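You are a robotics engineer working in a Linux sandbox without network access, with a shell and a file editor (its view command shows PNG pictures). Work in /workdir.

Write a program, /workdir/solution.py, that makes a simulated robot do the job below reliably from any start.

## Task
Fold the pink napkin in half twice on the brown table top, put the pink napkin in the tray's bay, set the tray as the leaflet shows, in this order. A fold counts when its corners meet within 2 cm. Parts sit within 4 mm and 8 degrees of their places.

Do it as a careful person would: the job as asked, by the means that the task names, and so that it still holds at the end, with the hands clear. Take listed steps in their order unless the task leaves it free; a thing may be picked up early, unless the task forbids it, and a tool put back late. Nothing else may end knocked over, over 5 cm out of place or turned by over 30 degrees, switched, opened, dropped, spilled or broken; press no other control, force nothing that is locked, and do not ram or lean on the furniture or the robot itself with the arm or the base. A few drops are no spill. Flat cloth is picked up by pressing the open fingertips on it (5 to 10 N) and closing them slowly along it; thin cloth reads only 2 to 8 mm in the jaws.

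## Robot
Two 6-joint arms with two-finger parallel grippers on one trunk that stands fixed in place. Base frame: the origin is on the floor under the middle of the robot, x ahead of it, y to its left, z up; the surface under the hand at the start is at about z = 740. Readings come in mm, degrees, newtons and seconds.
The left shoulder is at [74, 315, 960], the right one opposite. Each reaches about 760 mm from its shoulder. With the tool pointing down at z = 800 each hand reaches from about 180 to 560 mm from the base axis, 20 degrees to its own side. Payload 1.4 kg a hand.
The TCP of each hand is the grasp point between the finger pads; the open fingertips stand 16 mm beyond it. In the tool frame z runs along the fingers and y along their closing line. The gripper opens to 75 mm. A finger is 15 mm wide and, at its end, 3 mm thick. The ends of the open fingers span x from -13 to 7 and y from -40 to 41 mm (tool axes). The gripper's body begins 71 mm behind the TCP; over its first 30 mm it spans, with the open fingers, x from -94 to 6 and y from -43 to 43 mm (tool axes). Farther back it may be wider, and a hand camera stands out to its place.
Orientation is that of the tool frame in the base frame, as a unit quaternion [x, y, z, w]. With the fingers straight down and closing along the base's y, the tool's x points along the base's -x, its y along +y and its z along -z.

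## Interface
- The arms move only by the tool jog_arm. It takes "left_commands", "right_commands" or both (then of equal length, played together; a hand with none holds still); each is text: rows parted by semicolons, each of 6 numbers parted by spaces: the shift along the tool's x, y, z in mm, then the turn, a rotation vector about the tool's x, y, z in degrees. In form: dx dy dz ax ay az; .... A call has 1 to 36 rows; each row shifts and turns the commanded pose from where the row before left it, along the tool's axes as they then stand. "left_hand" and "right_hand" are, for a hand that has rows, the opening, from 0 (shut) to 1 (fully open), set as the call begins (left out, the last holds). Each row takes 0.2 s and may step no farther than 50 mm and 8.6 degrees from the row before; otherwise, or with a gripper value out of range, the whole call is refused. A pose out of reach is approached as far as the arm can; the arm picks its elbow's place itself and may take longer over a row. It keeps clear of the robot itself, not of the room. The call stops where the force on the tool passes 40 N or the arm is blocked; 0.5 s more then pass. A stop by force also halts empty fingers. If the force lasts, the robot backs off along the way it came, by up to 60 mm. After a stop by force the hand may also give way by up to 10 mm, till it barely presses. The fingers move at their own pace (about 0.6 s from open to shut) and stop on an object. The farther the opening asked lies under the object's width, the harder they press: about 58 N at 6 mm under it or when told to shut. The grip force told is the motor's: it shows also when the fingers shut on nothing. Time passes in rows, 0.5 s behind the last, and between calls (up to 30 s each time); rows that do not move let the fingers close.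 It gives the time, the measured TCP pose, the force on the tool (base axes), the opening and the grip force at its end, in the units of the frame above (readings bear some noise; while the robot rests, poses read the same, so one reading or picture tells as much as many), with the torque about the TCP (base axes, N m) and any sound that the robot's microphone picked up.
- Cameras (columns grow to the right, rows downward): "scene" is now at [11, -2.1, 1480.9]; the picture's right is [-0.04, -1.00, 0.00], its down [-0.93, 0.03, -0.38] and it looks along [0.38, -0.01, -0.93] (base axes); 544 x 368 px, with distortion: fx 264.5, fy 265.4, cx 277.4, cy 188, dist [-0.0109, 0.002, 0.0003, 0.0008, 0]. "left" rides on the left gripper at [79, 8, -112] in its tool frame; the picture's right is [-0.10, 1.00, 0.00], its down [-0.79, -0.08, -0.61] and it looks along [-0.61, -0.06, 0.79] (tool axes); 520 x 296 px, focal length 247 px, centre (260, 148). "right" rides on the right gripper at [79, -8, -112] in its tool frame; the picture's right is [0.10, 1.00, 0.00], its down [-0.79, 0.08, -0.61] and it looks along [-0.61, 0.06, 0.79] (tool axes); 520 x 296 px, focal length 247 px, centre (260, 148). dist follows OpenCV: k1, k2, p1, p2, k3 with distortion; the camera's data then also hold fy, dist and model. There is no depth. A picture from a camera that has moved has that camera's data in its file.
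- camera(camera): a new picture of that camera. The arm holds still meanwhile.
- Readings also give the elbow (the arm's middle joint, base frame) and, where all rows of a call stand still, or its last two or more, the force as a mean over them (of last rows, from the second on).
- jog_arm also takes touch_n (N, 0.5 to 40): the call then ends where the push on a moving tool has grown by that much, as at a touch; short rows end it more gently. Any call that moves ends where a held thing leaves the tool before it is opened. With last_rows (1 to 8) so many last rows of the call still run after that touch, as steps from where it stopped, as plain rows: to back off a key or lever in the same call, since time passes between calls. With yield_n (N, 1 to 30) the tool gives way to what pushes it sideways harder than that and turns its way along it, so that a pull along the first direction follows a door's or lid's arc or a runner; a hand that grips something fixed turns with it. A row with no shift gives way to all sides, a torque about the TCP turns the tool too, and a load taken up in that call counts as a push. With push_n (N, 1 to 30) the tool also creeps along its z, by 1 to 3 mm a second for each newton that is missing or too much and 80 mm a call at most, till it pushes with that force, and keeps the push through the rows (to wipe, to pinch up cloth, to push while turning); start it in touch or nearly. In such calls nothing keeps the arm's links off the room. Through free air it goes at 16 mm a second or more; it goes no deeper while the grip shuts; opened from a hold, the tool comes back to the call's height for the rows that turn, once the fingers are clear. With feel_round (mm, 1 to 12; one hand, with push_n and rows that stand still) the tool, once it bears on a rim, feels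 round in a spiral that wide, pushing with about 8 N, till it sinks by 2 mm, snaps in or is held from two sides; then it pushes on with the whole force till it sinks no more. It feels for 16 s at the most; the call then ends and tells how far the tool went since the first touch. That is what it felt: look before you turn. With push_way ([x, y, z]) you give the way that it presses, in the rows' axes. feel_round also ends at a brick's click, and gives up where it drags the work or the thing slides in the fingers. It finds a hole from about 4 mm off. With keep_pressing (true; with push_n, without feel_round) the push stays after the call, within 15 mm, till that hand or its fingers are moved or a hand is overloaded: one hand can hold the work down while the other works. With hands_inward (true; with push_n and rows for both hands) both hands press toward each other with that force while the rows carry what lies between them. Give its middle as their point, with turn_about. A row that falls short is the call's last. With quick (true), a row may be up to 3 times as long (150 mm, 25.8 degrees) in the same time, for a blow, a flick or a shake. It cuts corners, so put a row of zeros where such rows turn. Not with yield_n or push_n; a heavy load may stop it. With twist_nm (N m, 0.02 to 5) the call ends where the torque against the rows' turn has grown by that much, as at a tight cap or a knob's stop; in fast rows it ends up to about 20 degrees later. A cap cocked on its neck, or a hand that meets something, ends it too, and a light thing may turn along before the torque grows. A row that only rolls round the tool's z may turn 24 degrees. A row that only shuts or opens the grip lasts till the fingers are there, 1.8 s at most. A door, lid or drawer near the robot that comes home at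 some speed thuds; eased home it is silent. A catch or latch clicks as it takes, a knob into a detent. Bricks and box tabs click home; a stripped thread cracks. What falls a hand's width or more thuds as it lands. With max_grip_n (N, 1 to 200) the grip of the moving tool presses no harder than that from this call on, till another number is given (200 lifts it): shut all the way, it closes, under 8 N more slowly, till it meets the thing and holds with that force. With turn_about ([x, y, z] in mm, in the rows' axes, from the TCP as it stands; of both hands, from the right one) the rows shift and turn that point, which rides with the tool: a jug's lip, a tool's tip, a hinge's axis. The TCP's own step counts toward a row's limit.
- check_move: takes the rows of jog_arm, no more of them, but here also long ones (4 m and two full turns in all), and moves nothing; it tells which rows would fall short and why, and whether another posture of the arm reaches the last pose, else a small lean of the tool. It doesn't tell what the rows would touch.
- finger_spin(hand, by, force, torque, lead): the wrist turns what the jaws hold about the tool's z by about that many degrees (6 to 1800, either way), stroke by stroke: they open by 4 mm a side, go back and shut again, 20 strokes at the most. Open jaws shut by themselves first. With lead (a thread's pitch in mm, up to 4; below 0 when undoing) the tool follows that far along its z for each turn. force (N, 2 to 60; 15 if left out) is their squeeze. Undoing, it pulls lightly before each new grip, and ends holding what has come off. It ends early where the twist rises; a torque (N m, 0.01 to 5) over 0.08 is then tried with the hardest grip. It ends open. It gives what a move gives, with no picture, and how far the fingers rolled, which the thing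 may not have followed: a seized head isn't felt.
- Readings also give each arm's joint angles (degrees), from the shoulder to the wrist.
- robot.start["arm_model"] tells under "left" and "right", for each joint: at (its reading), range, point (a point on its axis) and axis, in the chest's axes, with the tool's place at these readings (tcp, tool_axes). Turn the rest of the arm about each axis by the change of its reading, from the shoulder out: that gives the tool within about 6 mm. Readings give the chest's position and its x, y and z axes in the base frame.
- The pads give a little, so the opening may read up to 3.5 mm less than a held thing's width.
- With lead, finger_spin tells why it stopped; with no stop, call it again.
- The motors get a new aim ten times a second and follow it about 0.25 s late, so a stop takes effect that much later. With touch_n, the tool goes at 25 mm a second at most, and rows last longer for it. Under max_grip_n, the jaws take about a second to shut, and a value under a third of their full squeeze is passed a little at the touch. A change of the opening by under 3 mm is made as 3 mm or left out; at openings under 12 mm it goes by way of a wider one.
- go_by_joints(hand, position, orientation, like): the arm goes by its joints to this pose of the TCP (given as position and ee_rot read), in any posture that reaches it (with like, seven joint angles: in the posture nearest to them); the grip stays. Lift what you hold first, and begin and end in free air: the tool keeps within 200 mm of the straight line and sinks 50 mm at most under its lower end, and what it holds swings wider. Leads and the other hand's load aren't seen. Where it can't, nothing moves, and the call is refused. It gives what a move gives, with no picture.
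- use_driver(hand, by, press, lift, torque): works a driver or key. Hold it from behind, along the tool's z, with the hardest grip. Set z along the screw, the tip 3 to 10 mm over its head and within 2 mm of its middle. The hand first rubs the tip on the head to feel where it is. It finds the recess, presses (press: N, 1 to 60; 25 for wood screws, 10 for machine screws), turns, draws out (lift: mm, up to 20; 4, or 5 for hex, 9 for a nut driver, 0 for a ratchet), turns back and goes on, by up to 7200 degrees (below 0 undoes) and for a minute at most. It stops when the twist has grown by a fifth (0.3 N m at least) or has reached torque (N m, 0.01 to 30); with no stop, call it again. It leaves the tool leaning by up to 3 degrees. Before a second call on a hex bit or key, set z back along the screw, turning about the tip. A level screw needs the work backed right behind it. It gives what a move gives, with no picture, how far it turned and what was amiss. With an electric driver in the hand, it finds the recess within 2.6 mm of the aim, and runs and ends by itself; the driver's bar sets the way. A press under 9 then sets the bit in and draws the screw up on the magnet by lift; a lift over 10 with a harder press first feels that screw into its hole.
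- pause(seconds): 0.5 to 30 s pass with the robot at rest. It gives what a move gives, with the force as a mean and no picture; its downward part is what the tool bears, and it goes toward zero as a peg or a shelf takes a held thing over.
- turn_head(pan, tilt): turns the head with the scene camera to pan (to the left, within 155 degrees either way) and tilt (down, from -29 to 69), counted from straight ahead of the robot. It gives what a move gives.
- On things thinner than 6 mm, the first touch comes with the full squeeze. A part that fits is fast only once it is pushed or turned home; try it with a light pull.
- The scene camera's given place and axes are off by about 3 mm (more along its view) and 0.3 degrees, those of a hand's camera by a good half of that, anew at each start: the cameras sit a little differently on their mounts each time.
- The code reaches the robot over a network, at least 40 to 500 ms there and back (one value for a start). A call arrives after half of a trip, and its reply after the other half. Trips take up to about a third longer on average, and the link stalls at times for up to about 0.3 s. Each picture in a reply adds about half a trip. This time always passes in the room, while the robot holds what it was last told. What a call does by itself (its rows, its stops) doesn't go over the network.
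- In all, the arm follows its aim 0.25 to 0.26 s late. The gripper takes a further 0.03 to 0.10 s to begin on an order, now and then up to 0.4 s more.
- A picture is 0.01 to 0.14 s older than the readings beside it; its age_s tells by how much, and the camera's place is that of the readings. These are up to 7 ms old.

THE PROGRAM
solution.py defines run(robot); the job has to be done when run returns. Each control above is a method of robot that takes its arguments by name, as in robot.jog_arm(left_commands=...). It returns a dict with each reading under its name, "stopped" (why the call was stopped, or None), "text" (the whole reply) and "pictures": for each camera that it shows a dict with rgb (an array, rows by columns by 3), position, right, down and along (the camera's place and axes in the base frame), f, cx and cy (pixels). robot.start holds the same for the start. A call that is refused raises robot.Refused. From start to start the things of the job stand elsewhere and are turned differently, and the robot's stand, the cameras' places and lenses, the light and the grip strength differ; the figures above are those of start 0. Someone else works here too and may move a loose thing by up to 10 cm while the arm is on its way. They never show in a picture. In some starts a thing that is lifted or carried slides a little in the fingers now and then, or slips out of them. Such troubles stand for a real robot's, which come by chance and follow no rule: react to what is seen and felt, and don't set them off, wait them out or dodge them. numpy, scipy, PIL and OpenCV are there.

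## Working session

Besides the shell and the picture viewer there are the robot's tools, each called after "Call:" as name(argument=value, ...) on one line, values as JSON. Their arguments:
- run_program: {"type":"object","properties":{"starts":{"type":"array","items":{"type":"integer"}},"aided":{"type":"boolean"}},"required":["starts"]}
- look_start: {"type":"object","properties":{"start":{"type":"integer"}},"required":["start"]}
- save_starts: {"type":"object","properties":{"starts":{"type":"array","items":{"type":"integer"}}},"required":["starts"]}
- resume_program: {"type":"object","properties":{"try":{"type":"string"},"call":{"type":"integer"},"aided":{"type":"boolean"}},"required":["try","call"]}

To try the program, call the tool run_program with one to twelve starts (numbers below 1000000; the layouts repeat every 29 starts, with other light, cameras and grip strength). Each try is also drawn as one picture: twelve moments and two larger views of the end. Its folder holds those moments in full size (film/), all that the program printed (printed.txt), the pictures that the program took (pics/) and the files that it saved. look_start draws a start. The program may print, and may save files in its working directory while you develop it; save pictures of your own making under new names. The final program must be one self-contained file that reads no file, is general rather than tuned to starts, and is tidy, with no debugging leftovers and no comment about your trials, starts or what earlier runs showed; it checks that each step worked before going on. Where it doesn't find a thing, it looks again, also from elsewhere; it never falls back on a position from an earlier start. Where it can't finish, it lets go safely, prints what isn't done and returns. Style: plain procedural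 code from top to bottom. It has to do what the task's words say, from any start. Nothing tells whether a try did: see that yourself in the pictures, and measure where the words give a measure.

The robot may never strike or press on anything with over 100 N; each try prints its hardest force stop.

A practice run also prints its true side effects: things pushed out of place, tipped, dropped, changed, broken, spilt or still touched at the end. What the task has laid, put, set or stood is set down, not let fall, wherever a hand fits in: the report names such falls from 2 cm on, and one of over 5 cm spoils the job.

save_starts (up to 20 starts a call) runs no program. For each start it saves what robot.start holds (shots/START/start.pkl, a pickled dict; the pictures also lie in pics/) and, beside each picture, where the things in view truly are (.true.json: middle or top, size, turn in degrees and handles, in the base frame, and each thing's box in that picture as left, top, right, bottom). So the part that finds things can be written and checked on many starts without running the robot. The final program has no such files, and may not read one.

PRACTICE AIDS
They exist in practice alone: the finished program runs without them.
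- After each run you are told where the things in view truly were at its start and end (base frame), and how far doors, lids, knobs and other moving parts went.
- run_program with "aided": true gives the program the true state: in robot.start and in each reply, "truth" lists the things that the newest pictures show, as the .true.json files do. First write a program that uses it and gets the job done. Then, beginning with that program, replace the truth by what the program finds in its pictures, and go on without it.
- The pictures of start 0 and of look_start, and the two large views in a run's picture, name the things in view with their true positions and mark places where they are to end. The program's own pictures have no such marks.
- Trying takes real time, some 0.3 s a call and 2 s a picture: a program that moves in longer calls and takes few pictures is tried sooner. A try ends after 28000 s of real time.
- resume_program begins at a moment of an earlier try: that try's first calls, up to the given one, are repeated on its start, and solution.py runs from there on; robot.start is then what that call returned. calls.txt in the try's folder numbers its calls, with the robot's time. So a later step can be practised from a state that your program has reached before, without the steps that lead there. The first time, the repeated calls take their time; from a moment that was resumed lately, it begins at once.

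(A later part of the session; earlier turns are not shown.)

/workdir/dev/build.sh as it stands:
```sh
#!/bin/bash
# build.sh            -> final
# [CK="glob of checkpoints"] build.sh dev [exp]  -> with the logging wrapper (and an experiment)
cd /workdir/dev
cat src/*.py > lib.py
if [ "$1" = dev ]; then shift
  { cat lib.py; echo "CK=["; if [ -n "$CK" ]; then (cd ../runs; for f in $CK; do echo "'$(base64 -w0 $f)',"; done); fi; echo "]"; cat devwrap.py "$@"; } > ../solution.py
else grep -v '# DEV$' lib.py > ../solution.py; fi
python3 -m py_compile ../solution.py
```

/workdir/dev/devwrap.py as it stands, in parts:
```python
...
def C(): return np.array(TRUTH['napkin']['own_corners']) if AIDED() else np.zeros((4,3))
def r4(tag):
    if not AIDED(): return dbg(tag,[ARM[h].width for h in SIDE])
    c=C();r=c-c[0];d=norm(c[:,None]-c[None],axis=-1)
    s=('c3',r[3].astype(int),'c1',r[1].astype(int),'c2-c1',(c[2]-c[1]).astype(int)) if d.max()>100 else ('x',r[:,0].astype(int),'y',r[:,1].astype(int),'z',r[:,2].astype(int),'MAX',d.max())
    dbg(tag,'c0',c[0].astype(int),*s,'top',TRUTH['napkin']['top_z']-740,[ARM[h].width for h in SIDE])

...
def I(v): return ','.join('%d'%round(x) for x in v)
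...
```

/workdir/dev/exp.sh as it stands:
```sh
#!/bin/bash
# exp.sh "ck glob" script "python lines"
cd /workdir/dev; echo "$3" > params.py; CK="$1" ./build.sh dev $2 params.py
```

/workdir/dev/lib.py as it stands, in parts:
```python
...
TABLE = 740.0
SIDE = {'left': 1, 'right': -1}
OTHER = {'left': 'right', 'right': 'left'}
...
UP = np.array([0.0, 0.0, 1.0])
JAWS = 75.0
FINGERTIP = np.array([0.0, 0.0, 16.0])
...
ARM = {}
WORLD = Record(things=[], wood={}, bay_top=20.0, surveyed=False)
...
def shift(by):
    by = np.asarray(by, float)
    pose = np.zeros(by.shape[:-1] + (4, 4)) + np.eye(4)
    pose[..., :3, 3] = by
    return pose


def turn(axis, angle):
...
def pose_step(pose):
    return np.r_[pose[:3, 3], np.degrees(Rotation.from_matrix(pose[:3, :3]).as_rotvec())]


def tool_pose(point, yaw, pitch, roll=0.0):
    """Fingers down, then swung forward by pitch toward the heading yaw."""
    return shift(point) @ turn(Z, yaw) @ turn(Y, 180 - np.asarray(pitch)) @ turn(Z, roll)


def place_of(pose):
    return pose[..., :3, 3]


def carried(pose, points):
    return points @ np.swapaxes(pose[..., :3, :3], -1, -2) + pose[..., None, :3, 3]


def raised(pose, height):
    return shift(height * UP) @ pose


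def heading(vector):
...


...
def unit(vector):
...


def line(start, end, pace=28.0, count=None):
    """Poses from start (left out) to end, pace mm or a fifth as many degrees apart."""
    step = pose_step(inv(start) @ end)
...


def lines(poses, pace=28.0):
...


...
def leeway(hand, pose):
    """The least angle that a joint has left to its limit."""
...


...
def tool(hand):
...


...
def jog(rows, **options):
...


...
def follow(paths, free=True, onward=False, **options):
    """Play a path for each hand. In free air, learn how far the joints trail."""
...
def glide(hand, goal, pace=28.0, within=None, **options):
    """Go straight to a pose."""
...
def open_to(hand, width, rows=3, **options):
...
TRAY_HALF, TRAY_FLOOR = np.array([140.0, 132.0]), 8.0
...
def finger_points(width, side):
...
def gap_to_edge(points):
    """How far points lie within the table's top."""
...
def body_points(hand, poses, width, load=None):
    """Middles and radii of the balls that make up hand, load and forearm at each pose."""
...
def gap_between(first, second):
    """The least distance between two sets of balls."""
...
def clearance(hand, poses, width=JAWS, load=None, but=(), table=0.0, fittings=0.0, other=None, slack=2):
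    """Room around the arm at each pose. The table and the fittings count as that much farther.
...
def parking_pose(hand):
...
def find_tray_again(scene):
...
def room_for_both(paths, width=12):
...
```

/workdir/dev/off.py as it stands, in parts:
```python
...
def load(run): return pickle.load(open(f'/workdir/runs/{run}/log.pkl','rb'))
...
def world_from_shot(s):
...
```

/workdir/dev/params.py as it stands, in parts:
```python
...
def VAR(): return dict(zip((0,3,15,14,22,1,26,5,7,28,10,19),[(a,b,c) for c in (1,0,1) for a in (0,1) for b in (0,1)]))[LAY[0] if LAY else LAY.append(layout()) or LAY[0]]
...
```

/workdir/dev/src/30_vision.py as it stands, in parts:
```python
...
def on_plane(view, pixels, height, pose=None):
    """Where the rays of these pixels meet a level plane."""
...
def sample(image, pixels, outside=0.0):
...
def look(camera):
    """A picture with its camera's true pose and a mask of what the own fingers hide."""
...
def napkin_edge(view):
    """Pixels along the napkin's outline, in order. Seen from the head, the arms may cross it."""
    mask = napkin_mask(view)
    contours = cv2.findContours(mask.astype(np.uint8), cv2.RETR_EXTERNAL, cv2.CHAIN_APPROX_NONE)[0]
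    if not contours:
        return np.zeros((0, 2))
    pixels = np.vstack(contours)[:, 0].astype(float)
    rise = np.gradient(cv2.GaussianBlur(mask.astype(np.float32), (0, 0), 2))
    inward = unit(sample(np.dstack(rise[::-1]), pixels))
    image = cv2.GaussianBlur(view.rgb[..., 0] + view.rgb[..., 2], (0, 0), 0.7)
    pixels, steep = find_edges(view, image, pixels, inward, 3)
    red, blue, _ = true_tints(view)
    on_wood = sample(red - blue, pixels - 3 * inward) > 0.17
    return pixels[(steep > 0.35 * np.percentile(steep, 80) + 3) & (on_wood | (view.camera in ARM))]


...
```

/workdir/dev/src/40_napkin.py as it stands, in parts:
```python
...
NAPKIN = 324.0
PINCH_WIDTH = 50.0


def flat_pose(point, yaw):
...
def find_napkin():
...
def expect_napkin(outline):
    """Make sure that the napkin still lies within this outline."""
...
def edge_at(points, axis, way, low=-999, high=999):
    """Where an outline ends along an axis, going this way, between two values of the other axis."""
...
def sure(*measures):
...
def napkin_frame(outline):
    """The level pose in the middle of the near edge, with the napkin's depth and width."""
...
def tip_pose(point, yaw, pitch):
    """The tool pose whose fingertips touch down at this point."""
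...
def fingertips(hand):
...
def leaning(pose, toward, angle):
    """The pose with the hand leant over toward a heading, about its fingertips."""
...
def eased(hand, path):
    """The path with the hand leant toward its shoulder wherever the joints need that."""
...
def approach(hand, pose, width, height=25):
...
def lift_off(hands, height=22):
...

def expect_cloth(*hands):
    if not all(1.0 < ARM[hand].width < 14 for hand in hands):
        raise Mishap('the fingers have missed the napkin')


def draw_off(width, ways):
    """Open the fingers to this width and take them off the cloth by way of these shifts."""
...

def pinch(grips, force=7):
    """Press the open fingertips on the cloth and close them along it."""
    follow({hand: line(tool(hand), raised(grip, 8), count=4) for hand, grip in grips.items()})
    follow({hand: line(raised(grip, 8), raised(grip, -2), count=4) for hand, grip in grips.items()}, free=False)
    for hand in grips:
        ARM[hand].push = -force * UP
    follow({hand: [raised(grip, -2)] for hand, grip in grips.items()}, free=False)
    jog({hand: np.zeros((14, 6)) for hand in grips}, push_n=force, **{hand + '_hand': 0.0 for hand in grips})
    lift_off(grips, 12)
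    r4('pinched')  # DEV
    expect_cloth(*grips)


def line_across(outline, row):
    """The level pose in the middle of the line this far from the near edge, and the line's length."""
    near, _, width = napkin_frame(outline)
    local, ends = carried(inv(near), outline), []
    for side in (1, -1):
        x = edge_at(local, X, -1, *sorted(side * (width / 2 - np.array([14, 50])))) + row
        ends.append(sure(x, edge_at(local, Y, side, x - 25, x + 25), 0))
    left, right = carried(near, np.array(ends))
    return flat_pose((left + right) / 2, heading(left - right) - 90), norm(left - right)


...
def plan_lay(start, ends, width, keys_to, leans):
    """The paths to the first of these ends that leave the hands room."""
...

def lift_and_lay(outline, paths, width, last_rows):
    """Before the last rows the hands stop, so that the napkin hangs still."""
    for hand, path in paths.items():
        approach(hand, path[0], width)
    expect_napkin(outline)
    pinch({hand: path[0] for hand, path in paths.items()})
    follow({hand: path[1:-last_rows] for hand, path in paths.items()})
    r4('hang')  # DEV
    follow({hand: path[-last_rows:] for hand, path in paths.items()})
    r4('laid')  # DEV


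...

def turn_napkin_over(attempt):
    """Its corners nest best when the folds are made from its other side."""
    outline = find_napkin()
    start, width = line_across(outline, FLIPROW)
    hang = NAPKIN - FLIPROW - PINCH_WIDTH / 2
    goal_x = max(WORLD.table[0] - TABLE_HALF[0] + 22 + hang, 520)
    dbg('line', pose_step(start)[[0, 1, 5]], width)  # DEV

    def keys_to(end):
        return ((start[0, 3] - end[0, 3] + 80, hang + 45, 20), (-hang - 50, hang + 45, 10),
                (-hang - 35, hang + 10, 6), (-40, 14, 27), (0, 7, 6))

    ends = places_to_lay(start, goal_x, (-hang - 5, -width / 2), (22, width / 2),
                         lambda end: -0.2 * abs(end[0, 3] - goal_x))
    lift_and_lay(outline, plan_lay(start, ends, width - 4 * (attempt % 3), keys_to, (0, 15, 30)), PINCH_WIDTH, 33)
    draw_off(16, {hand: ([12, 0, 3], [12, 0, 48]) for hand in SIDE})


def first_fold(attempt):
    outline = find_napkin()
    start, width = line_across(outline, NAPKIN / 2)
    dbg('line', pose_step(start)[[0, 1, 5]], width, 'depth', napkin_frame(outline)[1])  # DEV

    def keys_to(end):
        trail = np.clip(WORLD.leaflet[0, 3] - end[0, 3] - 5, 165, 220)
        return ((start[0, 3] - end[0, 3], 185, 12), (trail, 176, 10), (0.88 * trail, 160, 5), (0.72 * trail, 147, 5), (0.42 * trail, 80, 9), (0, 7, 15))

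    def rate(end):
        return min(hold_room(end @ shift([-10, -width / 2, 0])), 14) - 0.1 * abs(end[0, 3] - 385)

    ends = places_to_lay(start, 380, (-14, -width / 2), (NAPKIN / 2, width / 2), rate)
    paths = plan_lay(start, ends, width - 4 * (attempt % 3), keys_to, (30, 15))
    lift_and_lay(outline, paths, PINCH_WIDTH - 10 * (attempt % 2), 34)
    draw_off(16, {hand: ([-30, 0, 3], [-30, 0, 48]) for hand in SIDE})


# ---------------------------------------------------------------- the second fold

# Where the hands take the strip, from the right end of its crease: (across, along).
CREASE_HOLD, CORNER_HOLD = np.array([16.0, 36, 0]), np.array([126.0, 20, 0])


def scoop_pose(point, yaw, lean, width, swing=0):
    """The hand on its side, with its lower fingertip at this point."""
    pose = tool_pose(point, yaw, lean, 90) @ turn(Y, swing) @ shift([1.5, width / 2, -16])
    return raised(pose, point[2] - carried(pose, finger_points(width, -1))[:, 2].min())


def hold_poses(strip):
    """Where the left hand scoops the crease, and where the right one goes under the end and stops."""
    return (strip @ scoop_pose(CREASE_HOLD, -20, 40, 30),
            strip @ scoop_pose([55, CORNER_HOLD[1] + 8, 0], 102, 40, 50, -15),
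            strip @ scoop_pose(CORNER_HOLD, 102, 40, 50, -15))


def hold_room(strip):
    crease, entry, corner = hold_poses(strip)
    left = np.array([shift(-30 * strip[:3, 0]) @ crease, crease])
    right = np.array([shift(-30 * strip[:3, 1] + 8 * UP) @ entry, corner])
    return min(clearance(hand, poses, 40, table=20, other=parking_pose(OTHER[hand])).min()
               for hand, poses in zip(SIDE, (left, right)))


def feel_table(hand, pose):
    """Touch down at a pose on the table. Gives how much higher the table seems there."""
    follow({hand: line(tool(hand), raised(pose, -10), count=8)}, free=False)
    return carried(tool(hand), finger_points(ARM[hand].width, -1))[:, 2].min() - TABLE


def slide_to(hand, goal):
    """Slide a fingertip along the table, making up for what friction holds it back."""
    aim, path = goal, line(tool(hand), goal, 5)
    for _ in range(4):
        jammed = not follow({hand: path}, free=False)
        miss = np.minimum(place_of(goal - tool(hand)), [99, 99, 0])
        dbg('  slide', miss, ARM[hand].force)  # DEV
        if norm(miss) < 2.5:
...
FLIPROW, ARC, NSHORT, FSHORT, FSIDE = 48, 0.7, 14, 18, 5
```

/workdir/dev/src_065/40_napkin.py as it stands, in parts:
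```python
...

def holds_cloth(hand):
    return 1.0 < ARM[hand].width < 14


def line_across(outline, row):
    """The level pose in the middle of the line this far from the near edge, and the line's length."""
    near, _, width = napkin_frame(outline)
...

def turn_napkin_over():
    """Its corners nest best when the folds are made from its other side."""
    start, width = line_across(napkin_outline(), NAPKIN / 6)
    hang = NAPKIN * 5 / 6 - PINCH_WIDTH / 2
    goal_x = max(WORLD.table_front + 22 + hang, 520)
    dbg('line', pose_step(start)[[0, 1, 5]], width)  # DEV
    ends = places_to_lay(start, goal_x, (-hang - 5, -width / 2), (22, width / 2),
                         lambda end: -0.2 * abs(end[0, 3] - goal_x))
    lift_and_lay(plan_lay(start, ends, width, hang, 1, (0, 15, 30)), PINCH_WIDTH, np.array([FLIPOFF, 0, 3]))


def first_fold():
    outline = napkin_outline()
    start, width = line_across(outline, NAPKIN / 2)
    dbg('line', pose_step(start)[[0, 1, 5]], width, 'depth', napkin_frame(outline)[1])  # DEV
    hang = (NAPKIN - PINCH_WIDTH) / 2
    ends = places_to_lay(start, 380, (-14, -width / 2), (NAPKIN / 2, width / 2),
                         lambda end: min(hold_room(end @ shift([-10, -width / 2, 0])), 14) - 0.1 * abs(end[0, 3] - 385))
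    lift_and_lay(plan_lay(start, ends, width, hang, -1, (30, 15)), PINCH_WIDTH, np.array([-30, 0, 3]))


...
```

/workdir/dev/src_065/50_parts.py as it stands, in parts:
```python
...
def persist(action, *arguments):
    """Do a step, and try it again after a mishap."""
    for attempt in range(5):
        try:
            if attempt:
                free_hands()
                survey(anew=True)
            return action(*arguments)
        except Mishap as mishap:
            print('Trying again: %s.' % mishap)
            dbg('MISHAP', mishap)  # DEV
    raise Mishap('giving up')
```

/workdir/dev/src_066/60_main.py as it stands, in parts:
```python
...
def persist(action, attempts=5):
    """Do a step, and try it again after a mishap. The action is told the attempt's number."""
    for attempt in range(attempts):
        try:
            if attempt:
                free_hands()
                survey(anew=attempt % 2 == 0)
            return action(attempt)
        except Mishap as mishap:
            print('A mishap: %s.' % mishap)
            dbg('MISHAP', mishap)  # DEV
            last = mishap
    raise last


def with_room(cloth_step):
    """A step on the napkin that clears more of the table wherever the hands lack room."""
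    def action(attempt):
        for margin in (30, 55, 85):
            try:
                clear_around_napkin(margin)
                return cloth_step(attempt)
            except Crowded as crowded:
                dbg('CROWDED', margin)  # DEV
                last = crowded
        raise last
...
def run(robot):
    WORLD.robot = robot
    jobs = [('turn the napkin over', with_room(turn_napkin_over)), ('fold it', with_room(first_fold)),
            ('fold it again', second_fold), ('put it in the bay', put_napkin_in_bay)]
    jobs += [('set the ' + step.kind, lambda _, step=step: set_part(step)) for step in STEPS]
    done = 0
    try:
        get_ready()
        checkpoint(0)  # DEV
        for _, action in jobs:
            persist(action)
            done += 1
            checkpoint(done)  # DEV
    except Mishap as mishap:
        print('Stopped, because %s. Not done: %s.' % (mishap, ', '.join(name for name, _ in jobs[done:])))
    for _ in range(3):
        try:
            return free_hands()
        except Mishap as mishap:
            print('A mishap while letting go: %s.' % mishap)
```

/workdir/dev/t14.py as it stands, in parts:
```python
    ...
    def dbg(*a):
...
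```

```bash
cd /workdir/dev; cp -r src src_068; python3 - <<'E'
import re
p='src/30_vision.py';s=open(p).read()
s=s.replace("""    on_wood = sample(red - blue, pixels - 3 * inward) > 0.17
    return pixels[(steep > 0.35 * np.percentile(steep, 80) + 3) & (on_wood | (view.camera in ARM))]""",
"""    on_wood = sample(red - blue, pixels - 3 * inward) > 0.17
    at_edge = gap_to_edge(on_plane(view, pixels, TABLE)) < 25
    return pixels[(steep > 0.35 * np.percentile(steep, 80) + 3) & (on_wood | at_edge | (view.camera in ARM))]""")
open(p,'w').write(s)

p='src/40_napkin.py';s=open(p).read()
a=s.index('def pinch(');b=s.index('def line_across')
s=s[:a]+'''def pinch(grips, force):
    """Press the open fingertips on the cloth and close them along it."""
    follow({hand: line(tool(hand), raised(grip, 8), count=4) for hand, grip in grips.items()})
    follow({hand: line(raised(grip, 8), raised(grip, -2), count=4) for hand, grip in grips.items()}, free=False)
    for hand in grips:
        ARM[hand].push = -force * UP
    follow({hand: [raised(grip, -2)] for hand, grip in grips.items()}, free=False)
    jog({hand: np.zeros((14, 6)) for hand in grips}, push_n=force, **{hand + '_hand': 0.0 for hand in grips})
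    lift_off(grips, 12)
    r4('pinched')  # DEV


def pinch_with_both(grips):
    """A hand that misses tries again with another opening, while the other one keeps its hold."""
    pinch(grips, 7)
    for width, inward in ((60, 0), (42, 5), (68, 9)):
        missed = {hand: grip @ shift([-inward, 0, 0]) for hand, grip in grips.items() if not holds_cloth(hand)}
        for hand, grip in missed.items():
            glide(hand, raised(grip, 25), 6, within=2, **{hand + '_hand': width / JAWS})
        if missed:
            pinch(missed, 9)
    expect_cloth(*grips)


'''+s[b:]
s=s.replace('''def expect_cloth(*hands):
    if not all(1.0 < ARM[hand].width < 14 for hand in hands):''','''def holds_cloth(hand):
    return 1.0 < ARM[hand].width < 14


def expect_cloth(*hands):
    if not all(map(holds_cloth, hands)):''')
s=s.replace('''def lift_and_lay(outline, paths, width, last_rows):''','''def lift_and_lay(outline, paths, last_rows):''')
s=s.replace("approach(hand, path[0], width)\n    expect_napkin(outline)\n    pinch({","approach(hand, path[0], PINCH_WIDTH)\n    expect_napkin(outline)\n    pinch_with_both({")
s=s.replace("def turn_napkin_over(attempt):","def turn_napkin_over():").replace("def first_fold(attempt):","def first_fold():")
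s=s.replace("line_across(outline, FLIPROW)","line_across(outline, FLAP)").replace("NAPKIN - FLIPROW -","NAPKIN - FLAP -")
s=s.replace("PINCH_WIDTH = 50.0\n","PINCH_WIDTH = 50.0\nFLAP = 48.0\n")
s=s.replace("plan_lay(start, ends, width - 4 * (attempt % 3), keys_to, (0, 15, 30)), PINCH_WIDTH, 33)","plan_lay(start, ends, width, keys_to, (0, 15, 30)), 33)")
s=s.replace("""    paths = plan_lay(start, ends, width - 4 * (attempt % 3), keys_to, (30, 15))
    lift_and_lay(outline, paths, PINCH_WIDTH - 10 * (attempt % 2), 34)""","""    lift_and_lay(outline, plan_lay(start, ends, width, keys_to, (30, 15)), 34)""")
s=s.replace("""        return ((start[0, 3] - end[0, 3], 185, 12), (trail, 176, 10), (0.88 * trail, 160, 5), (0.72 * trail, 147, 5), (0.42 * trail, 80, 9), (0, 7, 15))""",
"""        return ((start[0, 3] - end[0, 3], 185, 12), (trail, 176, 10), (0.88 * trail, 160, 5),
                (0.72 * trail, 147, 5), (0.42 * trail, 80, 9), (0, 7, 15))""")
a=s.index('# ---------------------------------------------------------------- the second fold')
s=s[:a]+'''# ---------------------------------------------------------------- the second fold

# Where the left hand takes the strip, from the right end of its crease, and where the right hand
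# takes it, from the corners at that end: (across, along).
CREASE_HOLD, CORNER_HOLD = np.array([16.0, 36, 0]), np.array([-28.0, 22, 0])
LAST_PULL = 65.0


def scoop_pose(point, yaw, lean, width, swing=0):
    """The hand on its side, with its lower fingertip at this point."""
    pose = tool_pose(point, yaw, lean, 90) @ turn(Y, swing) @ shift([1.5, width / 2, -16])
    return raised(pose, point[2] - carried(pose, finger_points(width, -1))[:, 2].min())


def hold_poses(strip, corner=(155, 0, 0)):
    """Where the left hand scoops the crease, and where the right one goes under the end and stops."""
    return (strip @ scoop_pose(CREASE_HOLD, -20, 40, 30),
            strip @ scoop_pose([55, CORNER_HOLD[1] + 6, 0], 102, 40, 50, -15),
            strip @ scoop_pose(corner + CORNER_HOLD, 102, 40, 50, -15))


def hold_room(strip):
    crease, entry, corner = hold_poses(strip)
    left = np.array([shift(-30 * strip[:3, 0]) @ crease, crease])
    right = np.array([shift(-30 * strip[:3, 1] + 8 * UP) @ entry, corner])
    return min(clearance(hand, poses, 40, table=20, other=parking_pose(OTHER[hand])).min()
               for hand, poses in zip(SIDE, (left, right)))


def feel_table(hand, pose):
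    """Touch down at a pose on the table. Gives how much higher the table seems there."""
    follow({hand: line(tool(hand), raised(pose, -10), count=8)}, free=False)
    return carried(tool(hand), finger_points(ARM[hand].width, -1))[:, 2].min() - TABLE


def slide_to(hand, goal):
    """Slide a fingertip along the table, making up for what friction holds it back."""
    aim, path = goal, line(tool(hand), goal, 5)
    for _ in range(4):
        jammed = not follow({hand: path}, free=False)
        miss = np.minimum(place_of(goal - tool(hand)), [99, 99, 0])
        dbg('  slide', miss, ARM[hand].force)  # DEV
        if norm(miss) < 2.5:
            return
        aim = raised(goal, 1.5) if jammed else shift(np.clip(0.7 * miss, -6, 6)) @ aim
        path = [aim]


def clamp(hand, pose, width, back=0 * UP):
    """Bring the upper finger down on what lies on the lower one. Going back draws all layers taut."""
    end = shift(back) @ pose @ shift([0, 6 - width / 2, 0])
    follow({hand: line(pose, end, count=3)}, free=False, **{hand + '_hand': 12 / JAWS})
    open_to(hand, 0, 4)
    expect_cloth(hand)


def scoop(hand, pose, width, run_up, back=0.0):
    """Slide the lower finger under a crease and take it."""
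    pose = raised(pose, feel_table(hand, shift(-run_up) @ pose) + 2)
    slide_to(hand, pose)
    clamp(hand, raised(pose, 1), width, back * (0.4 * UP - unit(run_up)))


def corner_of(points, near, ways):
    """The outermost corner of an outline near a point, looking these ways along x and y."""
    close = points[norm(points[:, :2] - near[:2], axis=1) < 45]
    if len(close) < 8:
        return None
    reach = close[:, :2] @ ways
    return (close[reach > reach.max() - 3].mean(0) + [*ways, 0]) * [1, 1, 0]


def take_strip_end(outline, strip, corner):
    """The left hand lifts the crease, so that the right one gets under both layers of the end."""
    across, along = strip[:3, 0], strip[:3, 1]
    crease, entry, corner = hold_poses(strip, corner)
    approach('left', shift(-30 * across) @ crease, 30, 18)
    expect_napkin(outline)
    scoop('left', crease, 30, 30 * across)
    r4('crease')  # DEV
    held = tool('left')
    glide('left', shift(42 * UP + 12 * along + 10 * across) @ leaning(held, heading(along), 30), 8)
    start = shift(-32 * along + 8 * UP) @ entry
    approach('right', start, 50)
    follow({'right': lines([tool('right'), start, raised(entry, 3)], 7)})
    height = feel_table('right', entry) + 2
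    glide('right', raised(entry, height), 6)
    follow({'right': line(tool('right'), raised(corner, height), count=16),
            'left': line(tool('left'), raised(held, 4), count=16)})
    clamp('right', raised(corner, height), 50)
    r4('corner')  # DEV


def carry_path(hand, yaw, goal, pitch):
    """An arc over the strip's middle. The left hand rolls, as when turning a page."""
    start, angles = fingertips(hand), np.linspace(0, np.pi, 34)[1:]
    shares = 0.35 * (1 - np.cos(angles)) + 0.3 * angles / np.pi
    points = start + np.outer(shares, goal - start) + np.outer(60 * np.sin(angles), UP)
    if hand == 'left':
        turned = np.clip((angles / np.pi - 0.05) / 0.85, 0, 1)
        pitches = 40 + 15 * np.sin(angles) + (pitch - 40) * turned ** 2
        poses = tool_pose(points, yaw - 20 + 8 * turned, pitches, 90 - 165 * turned)
    else:
        poses = tool_pose(points, yaw + 102, 40 + (pitch - 40) * shares, 90) @ turn(Y, -15)
    return poses @ shift([1.5, 0, 0] - FINGERTIP)


def carry_over(yaw, goals):
    """Carry the end over, with the left hand steep enough to keep its wrist off the base plate."""
    lefts = [eased('left', carry_path('left', yaw, goals['left'], pitch)) for pitch in range(40, 4, -7)]
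    rooms = np.array([clearance('left', path[16:], 2, table=99, other=parking_pose('right')).min() for path in lefts])
    right = carry_path('right', yaw, goals['right'], 15)
    dbg('carry', np.minimum(rooms, 6).argmax(), rooms)  # DEV
    follow({'left': lefts[np.minimum(rooms, 6).argmax()], 'right': eased('right', right)})


def second_fold():
    outline = find_napkin()
    near = napkin_frame(outline)[0]
    local = carried(inv(near), outline)
    right, left = sure(*(edge_at(local, Y, way, 40, 140) for way in (-1, 1)))
    crease, far = sure(*(edge_at(local, X, way, right + 12, right + 50) for way in (-1, 1)))
    strip = near @ shift([crease - 4, right, 0])
    across, along = strip[:3, 0], strip[:3, 1]
    corner = np.array(sure(far - crease + 4, edge_at(local, Y, -1, far - 40, far - 8) - right, 0))
    dbg('strip', pose_step(strip)[[0, 1, 5]], 'corner', corner[:2], corner_of(carried(inv(strip), outline), corner, (1, -1)), left - right, 'c', carried(inv(strip), C())[:, :2].ravel().astype(int))  # DEV
    take_strip_end(outline, strip, corner)
    holds = {hand: carried(inv(strip), fingertips(hand)[None])[0] - corner for hand in SIDE}

    # Pull the strip taut and toward the right arm.
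    pull = np.clip(strip[1, 3] + NAPKIN - 110, 22, 110)
    follow({hand: lines([tool(hand), raised(tool(hand), 25), shift(35 * UP - (pull + more) * along) @ tool(hand)], 7)
            for hand, more in zip(SIDE, (0, 10))})
    expect_cloth(*SIDE)

    def goals(target, short, lift):
        return {'left': carried(strip, target + [[holds['left'][0] - 1, -40 - short, 22 + lift]])[0],
                'right': carried(strip, target + [[holds['right'][0] + 5, 2 - holds['right'][1] - short, 12 + lift]])[0]}

    # Stop short to see the corners that are to be met; the last stretch lays the upper half taut.
    guess = np.array([corner[0] - 5, left - right - pull - 13, 0])
    carry_over(heading(across), goals(guess, LAST_PULL, 18))
    view = look('right')
    target = corner_of(carried(inv(strip), on_plane(view, napkin_edge(view), TABLE + 2)), guess, (1, 1))
    dbg('end', target, 'guess', guess[:2], 'c', carried(inv(strip), C())[:, :2].ravel().astype(int), 'holds', holds['left'][:2], holds['right'][:2])  # DEV
    ends = goals(guess if target is None else target, 0, 0)
    paths = {hand: line(tool(hand), shift(ends[hand] - fingertips(hand)) @ tool(hand), count=14) for hand in SIDE}
    follow({hand: eased(hand, path) if leeway(hand, path).min() < 3 else path for hand, path in paths.items()})
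    expect_cloth(*SIDE)
    r4('landed')  # DEV
    dbg('tips', I(fingertips('right') - C()[0]), I(fingertips('left') - C()[0]), 'miss', *[I(fingertips(h) - ends[h]) for h in SIDE])  # DEV
    draw_off(14, {'left': (-32 * across + 8 * UP, -36 * across + 50 * UP)})
    r4('alone')  # DEV
    draw_off(24, {'right': (11 * UP, 50 * UP)})
    look('right')  # DEV


# ---------------------------------------------------------------- into the bay

BAY_X = -35.0


def drag_path(grip, goal):
    """Low over the tray's wall, so that the napkin trails flat behind its crease."""
    way = unit(place_of(goal - grip) * [1, 1, 0])
    keys = [grip, shift(36 * UP + 30 * way) @ grip, shift((36 - TRAY_FLOOR) * UP - 50 * way) @ goal, goal]
    return eased('right', lines(keys, 9))


def take_crease(lean, depth, back):
    """The left hand holds the napkin down while the right one scoops its crease."""
    outline = find_napkin()
    find_tray_again(look('scene'))
    frame = flat_pose(outline.mean(0), heading(WORLD.tray[:3, 0]))
    local = carried(inv(frame), outline)
    near, far = (edge_at(local, X, way) for way in (-1, 1))
    crease = frame @ shift(sure((near + far) / 2, edge_at(local, Y, -1, near + 50, far - 50), 0))
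    dbg('quarter', place_of(crease), far - near, edge_at(local, Y, 1) - edge_at(local, Y, -1), 'var', lean, depth, back)  # DEV
    anchor, grip = crease @ tip_pose([0, 114, 0], -90, 25), crease @ scoop_pose([0, depth, 0], 90, lean, 50)
    run_up = (depth + 16) * crease[:3, 1]
    approach('left', anchor, 0, 40)
    approach('right', shift(-run_up) @ grip, 50, 18)
    expect_napkin(outline)
    follow({'left': line(tool('left'), raised(anchor, 4), 6)}, free=False)
    ARM['left'].push = -4 * UP
    follow({'left': [raised(anchor, 4)]}, free=False)
    scoop('right', grip, 50, run_up, back)
    r4('scooped')  # DEV
    look('left')  # DEV
    lift_off(['left'], 50)
    return crease


def put_napkin_in_bay():
    crease = take_crease(52, *VAR()[0])  # DEV
    follow({'right': lines([tool('right'), shift(30 * UP - 25 * crease[:3, 1]) @ tool('right'), shift(-45 * crease[:3, 1] + 3 * UP) @ tool('right')], 7)})  # DEV
    r4('dry')  # DEV
    draw_off(16, {'right': (-28 * crease[:3, 1] + 8 * UP, -30 * crease[:3, 1] + 60 * UP)})  # DEV
    r4('dryoff')  # DEV
    depth, back = VAR()[1]
    crease = take_crease(40, depth, back)
    goal = WORLD.tray @ shift([BAY_X, -85, TRAY_FLOOR + 3]) @ scoop_pose([0, depth - back, 0], 90, 40, 50) @ shift([0, -19, 0])
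    follow({'right': drag_path(tool('right'), goal)})
    r4('there')  # DEV
    open_to('right', 16)
    away, there = -crease[:3, 1], ARM['right'].goal
    follow({'right': eased('right', lines([there, shift(24 * away + 8 * UP) @ there, shift(30 * away + 60 * UP) @ there], 6))})
    WORLD.bay_top = 36.0
'''
open(p,'w').write(s)

p='src/60_main.py';s=open(p).read()
s=s.replace('''"""Do a step, and try it again after a mishap. The action is told the attempt's number."""''','''"""Do a step, and try it again after a mishap."""''')
s=s.replace("return action(attempt)","return action()").replace("def action(attempt):","def action():").replace("cloth_step(attempt)","cloth_step()").replace("lambda _, step=step:","lambda step=step:")
open(p,'w').write(s)
E
cat t14.py
```

```text
from off import *
L.r4=L.checkpoint=lambda *a:0
def box(nap): return np.concatenate([np.linspace(a,b,60) for a,b in zip(nap,np.roll(nap,-1,0))])
for s in [int(a) for a in sys.argv[1:]] or range(29):
    O=[box(world_from_shot(s))];t0=time.time();out=[];E=[]
    for t in WORLD.things:
        if t.kind=='rose': t.pose=lying_pose('rose',middle_of(t)*[1,1,0]+740*UP,ROSE.get(s,90) if 'ROSE' in globals() else 60)
    L.find_napkin=lambda:O[0]
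    def dbg(*a):
        if a[0]=='lay': E.append(flat_pose(a[1],a[1][2]));out.append('lay%s%s%d/%d'%(a[1].astype(int),a[2],a[3],a[4]))
        if a[0]=='CROWDED': out.append('CROWDED')
    L.dbg=dbg;L.lift_and_lay=L.draw_off=lambda *a:0
    def mv(t,p): out.append('%s>%d,%d'%(t.kind[:2],*place_of(p.goal)[:2]));t.pose=p.goal
    L.move_thing=mv
    try:
        with_room(turn_napkin_over)(0)
        O[0]=box(carried(E[0],np.array([[-255,162,0],[-255,-162,0],[20,-162,0],[20,162,0.]])))
        with_room(first_fold)(0);out.append('hold %d'%hold_room(E[1]@shift([-10,-162,0])))
    except Mishap as m: out.append('FAIL %s'%m)
    print(s,' '.join(out).replace('  ',' '),'%.0fs'%(time.time()-t0))
```

```bash
cd /workdir/dev; ./build.sh; cat > t28.py <<'E'
from off import *
world_from_shot(0);WORLD.things=[];WORLD.tray=shift([400,-900,740]);WORLD.leaflet=shift([900,0,740])
for x,y in ((360,-250),(375,-250),(400,-250),(365,-190),(365,-110),(370,-30)):
    strip=flat_pose([x,y],0);pull=np.clip(y+324-110,22,110)
    tips={'left':np.array([x+25,y+30-pull,778.]),'right':np.array([x+127,y+27-pull-10,778.])}
    L.fingertips=lambda h:tips[h]
    t=np.array([x+150,y+320-pull-13,740])
    goals={'left':t+[-131,-40-65,40],'right':t+[-23,-25-65,30]}
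    P={}
    L.follow=lambda p:P.update(p)
    carry_over(0,goals)
    ends={h:line(P[h][-1],shift([0,65,-18])@P[h][-1],count=14) for h in SIDE}
    print(x,y,'both',room_for_both(P,2).round(),room_for_both(ends,2).round(),'leeway',[(leeway(h,P[h]).min().round(),leeway(h,ends[h]).min().round()) for h in SIDE],'table',[ (body_points(h,np.r_[P[h],ends[h]],2)[0][...,2]-body_points(h,P[h],2)[1]).min().round()-740 for h in SIDE])
E
python3 t28.py
```

```text
carry 0 [40.   8.7  6.1 14.1 43.6 44.9]
360 -250 both 5.0 5.0 leeway [(np.float64(8.0), np.float64(9.0)), (np.float64(42.0), np.float64(45.0))] table [np.float64(18.0), np.float64(9.0)]
carry 0 [55.  56.  56.7 57.7 58.6 59.9]
375 -250 both 5.0 5.0 leeway [(np.float64(10.0), np.float64(10.0)), (np.float64(39.0), np.float64(38.0))] table [np.float64(18.0), np.float64(9.0)]
carry 0 [80.  81.  81.7 82.7 83.6 84.9]
400 -250 both 5.0 5.0 leeway [(np.float64(12.0), np.float64(13.0)), (np.float64(34.0), np.float64(24.0))] table [np.float64(18.0), np.float64(9.0)]
carry 0 [45.  46.  46.7 47.7 48.6 49.9]
365 -190 both 5.0 5.0 leeway [(np.float64(14.0), np.float64(15.0)), (np.float64(44.0), np.float64(23.0))] table [np.float64(18.0), np.float64(9.0)]
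carry 0 [45.  46.  46.7 47.7 48.6 49.9]
365 -110 both 5.0 5.0 leeway [(np.float64(14.0), np.float64(15.0)), (np.float64(44.0), np.float64(23.0))] table [np.float64(18.0), np.float64(9.0)]
carry 0 [50.  51.  51.7 52.7 53.6 54.9]
370 -30 both 5.0 -99.0 leeway [(np.float64(23.0), np.float64(24.0)), (np.float64(12.0), np.float64(-8.0))] table [np.float64(18.0), np.float64(9.0)]
```

```bash
cd /workdir/dev; python3 - <<'E'
p='src/40_napkin.py';s=open(p).read()
a=s.index('def carry_path(');b=s.index('def second_fold')
s=s[:a]+'''def carry_path(hand, strip, goal):
    """An arc over the strip's middle, then a low last stretch that lays the upper half taut.

    The left hand rolls on the way, as when turning a page, as far as its wrist allows.
    """
    start, angles, yaw = fingertips(hand), np.linspace(0, np.pi, 34)[1:], heading(strip[:3, 0])
    last = 65 * strip[:3, 1] - 18 * UP
    shares = 0.35 * (1 - np.cos(angles)) + 0.3 * angles / np.pi
    points = start + np.outer(shares, goal - last - start) + np.outer(60 * np.sin(angles), UP)
    if hand == 'left':
        rolls = np.arange(-75, -44, 5)
        roll = rolls[np.minimum(leeway(hand, tool_pose(np.tile(points[-1] + 12 * UP, (7, 1)), yaw - 12, 42, rolls)), 9).argmax()]
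        turned = np.clip((angles / np.pi - 0.05) / 0.85, 0, 1)
        dbg('roll', roll)  # DEV
        poses = tool_pose(points, yaw - 20 + 8 * turned, 40 + 15 * np.sin(angles), 90 + (roll - 90) * turned)
    else:
        poses = tool_pose(points, yaw + 102, 40 - 25 * shares, 90) @ turn(Y, -15)
    poses = poses @ shift([1.5, 0, 0] - FINGERTIP)
    return eased(hand, np.concatenate([poses, line(poses[-1], shift(last) @ poses[-1], count=LAST_ROWS)]))


'''+s[b:]
s=s.replace("LAST_PULL = 65.0","LAST_ROWS = 14")
a=s.index('    def goals(target');b=s.index("    expect_cloth(*SIDE)\n    r4('landed')")
s=s[:a]+'''    # Stop before the last stretch, to see the corners that are to be met.
    guess = np.array([corner[0] - 5, left - right - pull - 13, 0])
    goals = carried(strip, guess + [[holds['left'][0] - 1, -40, 22], [holds['right'][0] + 5, 2 - holds['right'][1], 12]])
    paths = {hand: carry_path(hand, strip, goal) for hand, goal in zip(SIDE, goals)}
    follow({hand: path[:-LAST_ROWS] for hand, path in paths.items()})
    view = look('right')
    target = corner_of(carried(inv(strip), on_plane(view, napkin_edge(view), TABLE + 2)), guess, (1, 1))
    dbg('end', target, 'guess', guess[:2], 'c', carried(inv(strip), C())[:, :2].ravel().astype(int), 'holds', holds['left'][:2], holds['right'][:2])  # DEV
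    change = strip[:3, :3] @ (0 * UP if target is None else target - guess)
    changes = shift(np.outer(np.minimum(np.arange(1, LAST_ROWS + 1) / 8, 1), change))
    follow({hand: changes @ path[-LAST_ROWS:] for hand, path in paths.items()})
'''+s[b:]
s=s.replace("*[I(fingertips(h) - ends[h]) for h in SIDE]","*[I(fingertips(h) - g - change) for h, g in zip(SIDE, goals)]")
open(p,'w').write(s)
E
./build.sh; cat > t28.py <<'E'
from off import *
world_from_shot(0);WORLD.things=[];WORLD.tray=shift([400,-900,740]);WORLD.leaflet=shift([900,0,740])
for e in (0,5,-5):
  for h in SIDE: ARM[h].errors[5]=e;ARM[h].errors[3]=e/2
  for x,y in ((360,-250),(400,-250),(365,-190),(370,-30)):
    strip=flat_pose([x,y],0);pull=np.clip(y+324-110,22,110)
    tips={'left':np.array([x+25,y+30-pull,778.]),'right':np.array([x+127,y+27-pull-10,778.])}
    L.fingertips=lambda h:tips[h]
    t=np.array([x+150,y+320-pull-13,740])
    goals={'left':t+[-131,-40,22],'right':t+[-23,-25,12]}
    L.dbg=lambda *a:print(*a,end=' ')
    P={h:carry_path(h,strip,goals[h]) for h in SIDE}
    print(x,y,'both',room_for_both(P,2).round(),'leeway',[int(leeway(h,P[h]).min()) for h in SIDE],'plate',clearance('left',P['left'],2,table=99,other=parking_pose('right')).min().round(),'pitch',[int(np.degrees(np.arccos(-P[h][k,2,2]))) for h in SIDE for k in (0,16,32,46)])
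E
python3 t28.py
```

```text
roll -75 360 -250 both 5.0 leeway [8, 41] plate 40.0 pitch [44, 54, 40, 40, 42, 30, 21, 21]
roll -75 400 -250 both 5.0 leeway [12, 23] plate 62.0 pitch [48, 54, 40, 40, 42, 30, 21, 21]
roll -75 365 -190 both 5.0 leeway [14, 23] plate 45.0 pitch [41, 54, 40, 40, 42, 30, 21, 21]
roll -75 370 -30 both 6.0 leeway [22, 19] plate 50.0 pitch [41, 54, 40, 40, 42, 30, 24, 32]
roll -75 360 -250 both 5.0 leeway [13, 44] plate 40.0 pitch [44, 54, 40, 40, 42, 30, 21, 21]
roll -75 400 -250 both 5.0 leeway [17, 23] plate 62.0 pitch [48, 54, 40, 40, 42, 30, 21, 21]
roll -75 365 -190 both 5.0 leeway [19, 23] plate 45.0 pitch [41, 54, 40, 40, 42, 30, 21, 21]
roll -75 370 -30 both 6.0 leeway [24, 19] plate 50.0 pitch [41, 54, 40, 40, 42, 30, 24, 32]
roll -70 360 -250 both 3.0 leeway [8, 39] plate 40.0 pitch [44, 54, 40, 40, 42, 30, 21, 21]
roll -70 400 -250 both 3.0 leeway [12, 23] plate 62.0 pitch [48, 54, 40, 40, 42, 30, 21, 21]
roll -75 365 -190 both 5.0 leeway [9, 23] plate 45.0 pitch [41, 54, 40, 40, 42, 30, 21, 21]
roll -75 370 -30 both 6.0 leeway [17, 19] plate 50.0 pitch [41, 54, 40, 40, 42, 30, 24, 32]
```

```bash
cd /workdir/dev; cat > t29.py <<'E'
from off import *
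world_from_shot(0);WORLD.things=[];WORLD.tray=shift([400,-900,740]);WORLD.leaflet=shift([900,0,740])
x,y=365,-190
strip=flat_pose([x,y],0);pull=np.clip(y+324-110,22,110)
tips={'left':np.array([x+25,y+30-pull,778.]),'right':np.array([x+127,y+27-pull-10,778.])}
L.fingertips=lambda h:tips[h];L.dbg=lambda *a:0
t=np.array([x+150,y+320-pull-13,740])
goals={'left':t+[-131,-40,22],'right':t+[-23,-25,12]}
P={h:carry_path(h,strip,goals[h]) for h in SIDE}
print(gap_between(body_points('left',P['left'],2),body_points('right',P['right'],2)).round())
# logged gaps of earlier runs
for run in ('068_start152','068_start167','068_start173','068_start146'):
    log=load(run);n=int([l for l in open(f'../runs/{run}/dbg.txt') if ' landed' in l][0].split()[0][1:])
    o=[]
    for k in (n-2,n-1,n):
        ARM.update(log[k+1][3]);o.append(gap_between(body_points('left',tool('left'),2),body_points('right',tool('right'),2)).round())
    print(run,o)
E
python3 t29.py
```

```text
[30. 30. 26. 24. 24. 24. 26. 27. 27. 26. 24. 23. 19. 17. 16. 17. 18. 21. 23. 24. 25. 27. 25. 25. 24. 22. 19. 16. 15. 13. 10.  7.  5.  5.  5.  5.  5.  5.  5.  5.  5.  5.
  5.  5.  5.  5.  5.]
068_start152 [np.float64(30.0), np.float64(26.0), np.float64(15.0)]
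068_start167 [np.float64(33.0), np.float64(26.0), np.float64(17.0)]
068_start173 [np.float64(42.0), np.float64(26.0), np.float64(10.0)]
068_start146 [np.float64(43.0), np.float64(30.0), np.float64(11.0)]
```

```bash
cd /workdir/dev; sed -i 's/yaw - 20 + 8 \* turned/yaw - 20/; s/(7, 1)), yaw - 12, 42/(7, 1)), yaw - 20, 42/' src/40_napkin.py; ./build.sh; python3 t29.py | head -2; python3 t28.py | sed -n '1p;4p;9p'
sed -i 's/turn_napkin_over)(0)/turn_napkin_over)()/; s/first_fold)(0)/first_fold)()/' t14.py; python3 t14.py 0 15 | cut -c1-200
./exp.sh "" none.py "LOOKS=False
def VAR(): return [((34,10),(34,10)),((28,0),(34,0)),((34,18),(42,16))][LAY[0] if LAY else LAY.append(ORDER.index(layout())%3) or LAY[0]]
ORDER=[0,1,2,3,4,5,10,12,15,18,19,20]
LAY=[]
_cp=checkpoint
def checkpoint(t):
    VAR();_cp(t)"
```

```text
[30. 30. 27. 25. 25. 26. 28. 29. 29. 29. 27. 26. 23. 21. 20. 20. 21. 23. 26. 27. 28. 29. 29. 28. 27. 26. 23. 20. 19. 17. 14. 11.  9.  9.  9.  9.  9.  9.  9.  9.  9.  9.
  9.  9.  9.  9.  9.]
roll -75 360 -250 both 9.0 leeway [16, 41] plate 40.0 pitch [44, 54, 40, 40, 42, 30, 21, 21]
roll -75 370 -30 both 10.0 leeway [24, 19] plate 50.0 pitch [41, 54, 40, 40, 42, 30, 24, 32]
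roll -75 360 -250 both 9.0 leeway [12, 39] plate 40.0 pitch [44, 54, 40, 40, 42, 30, 21, 21]
0 ro>333,623 lay[519 109  0][0 0]0/-301 lay[380 126  0][-6 0]30/220 hold 16 5s
15 fl>456,469 bo>225,474 lay[500 33  0][0 0]0/-301 lay[359 26  0][0 0]30/180 hold 12 6s
```

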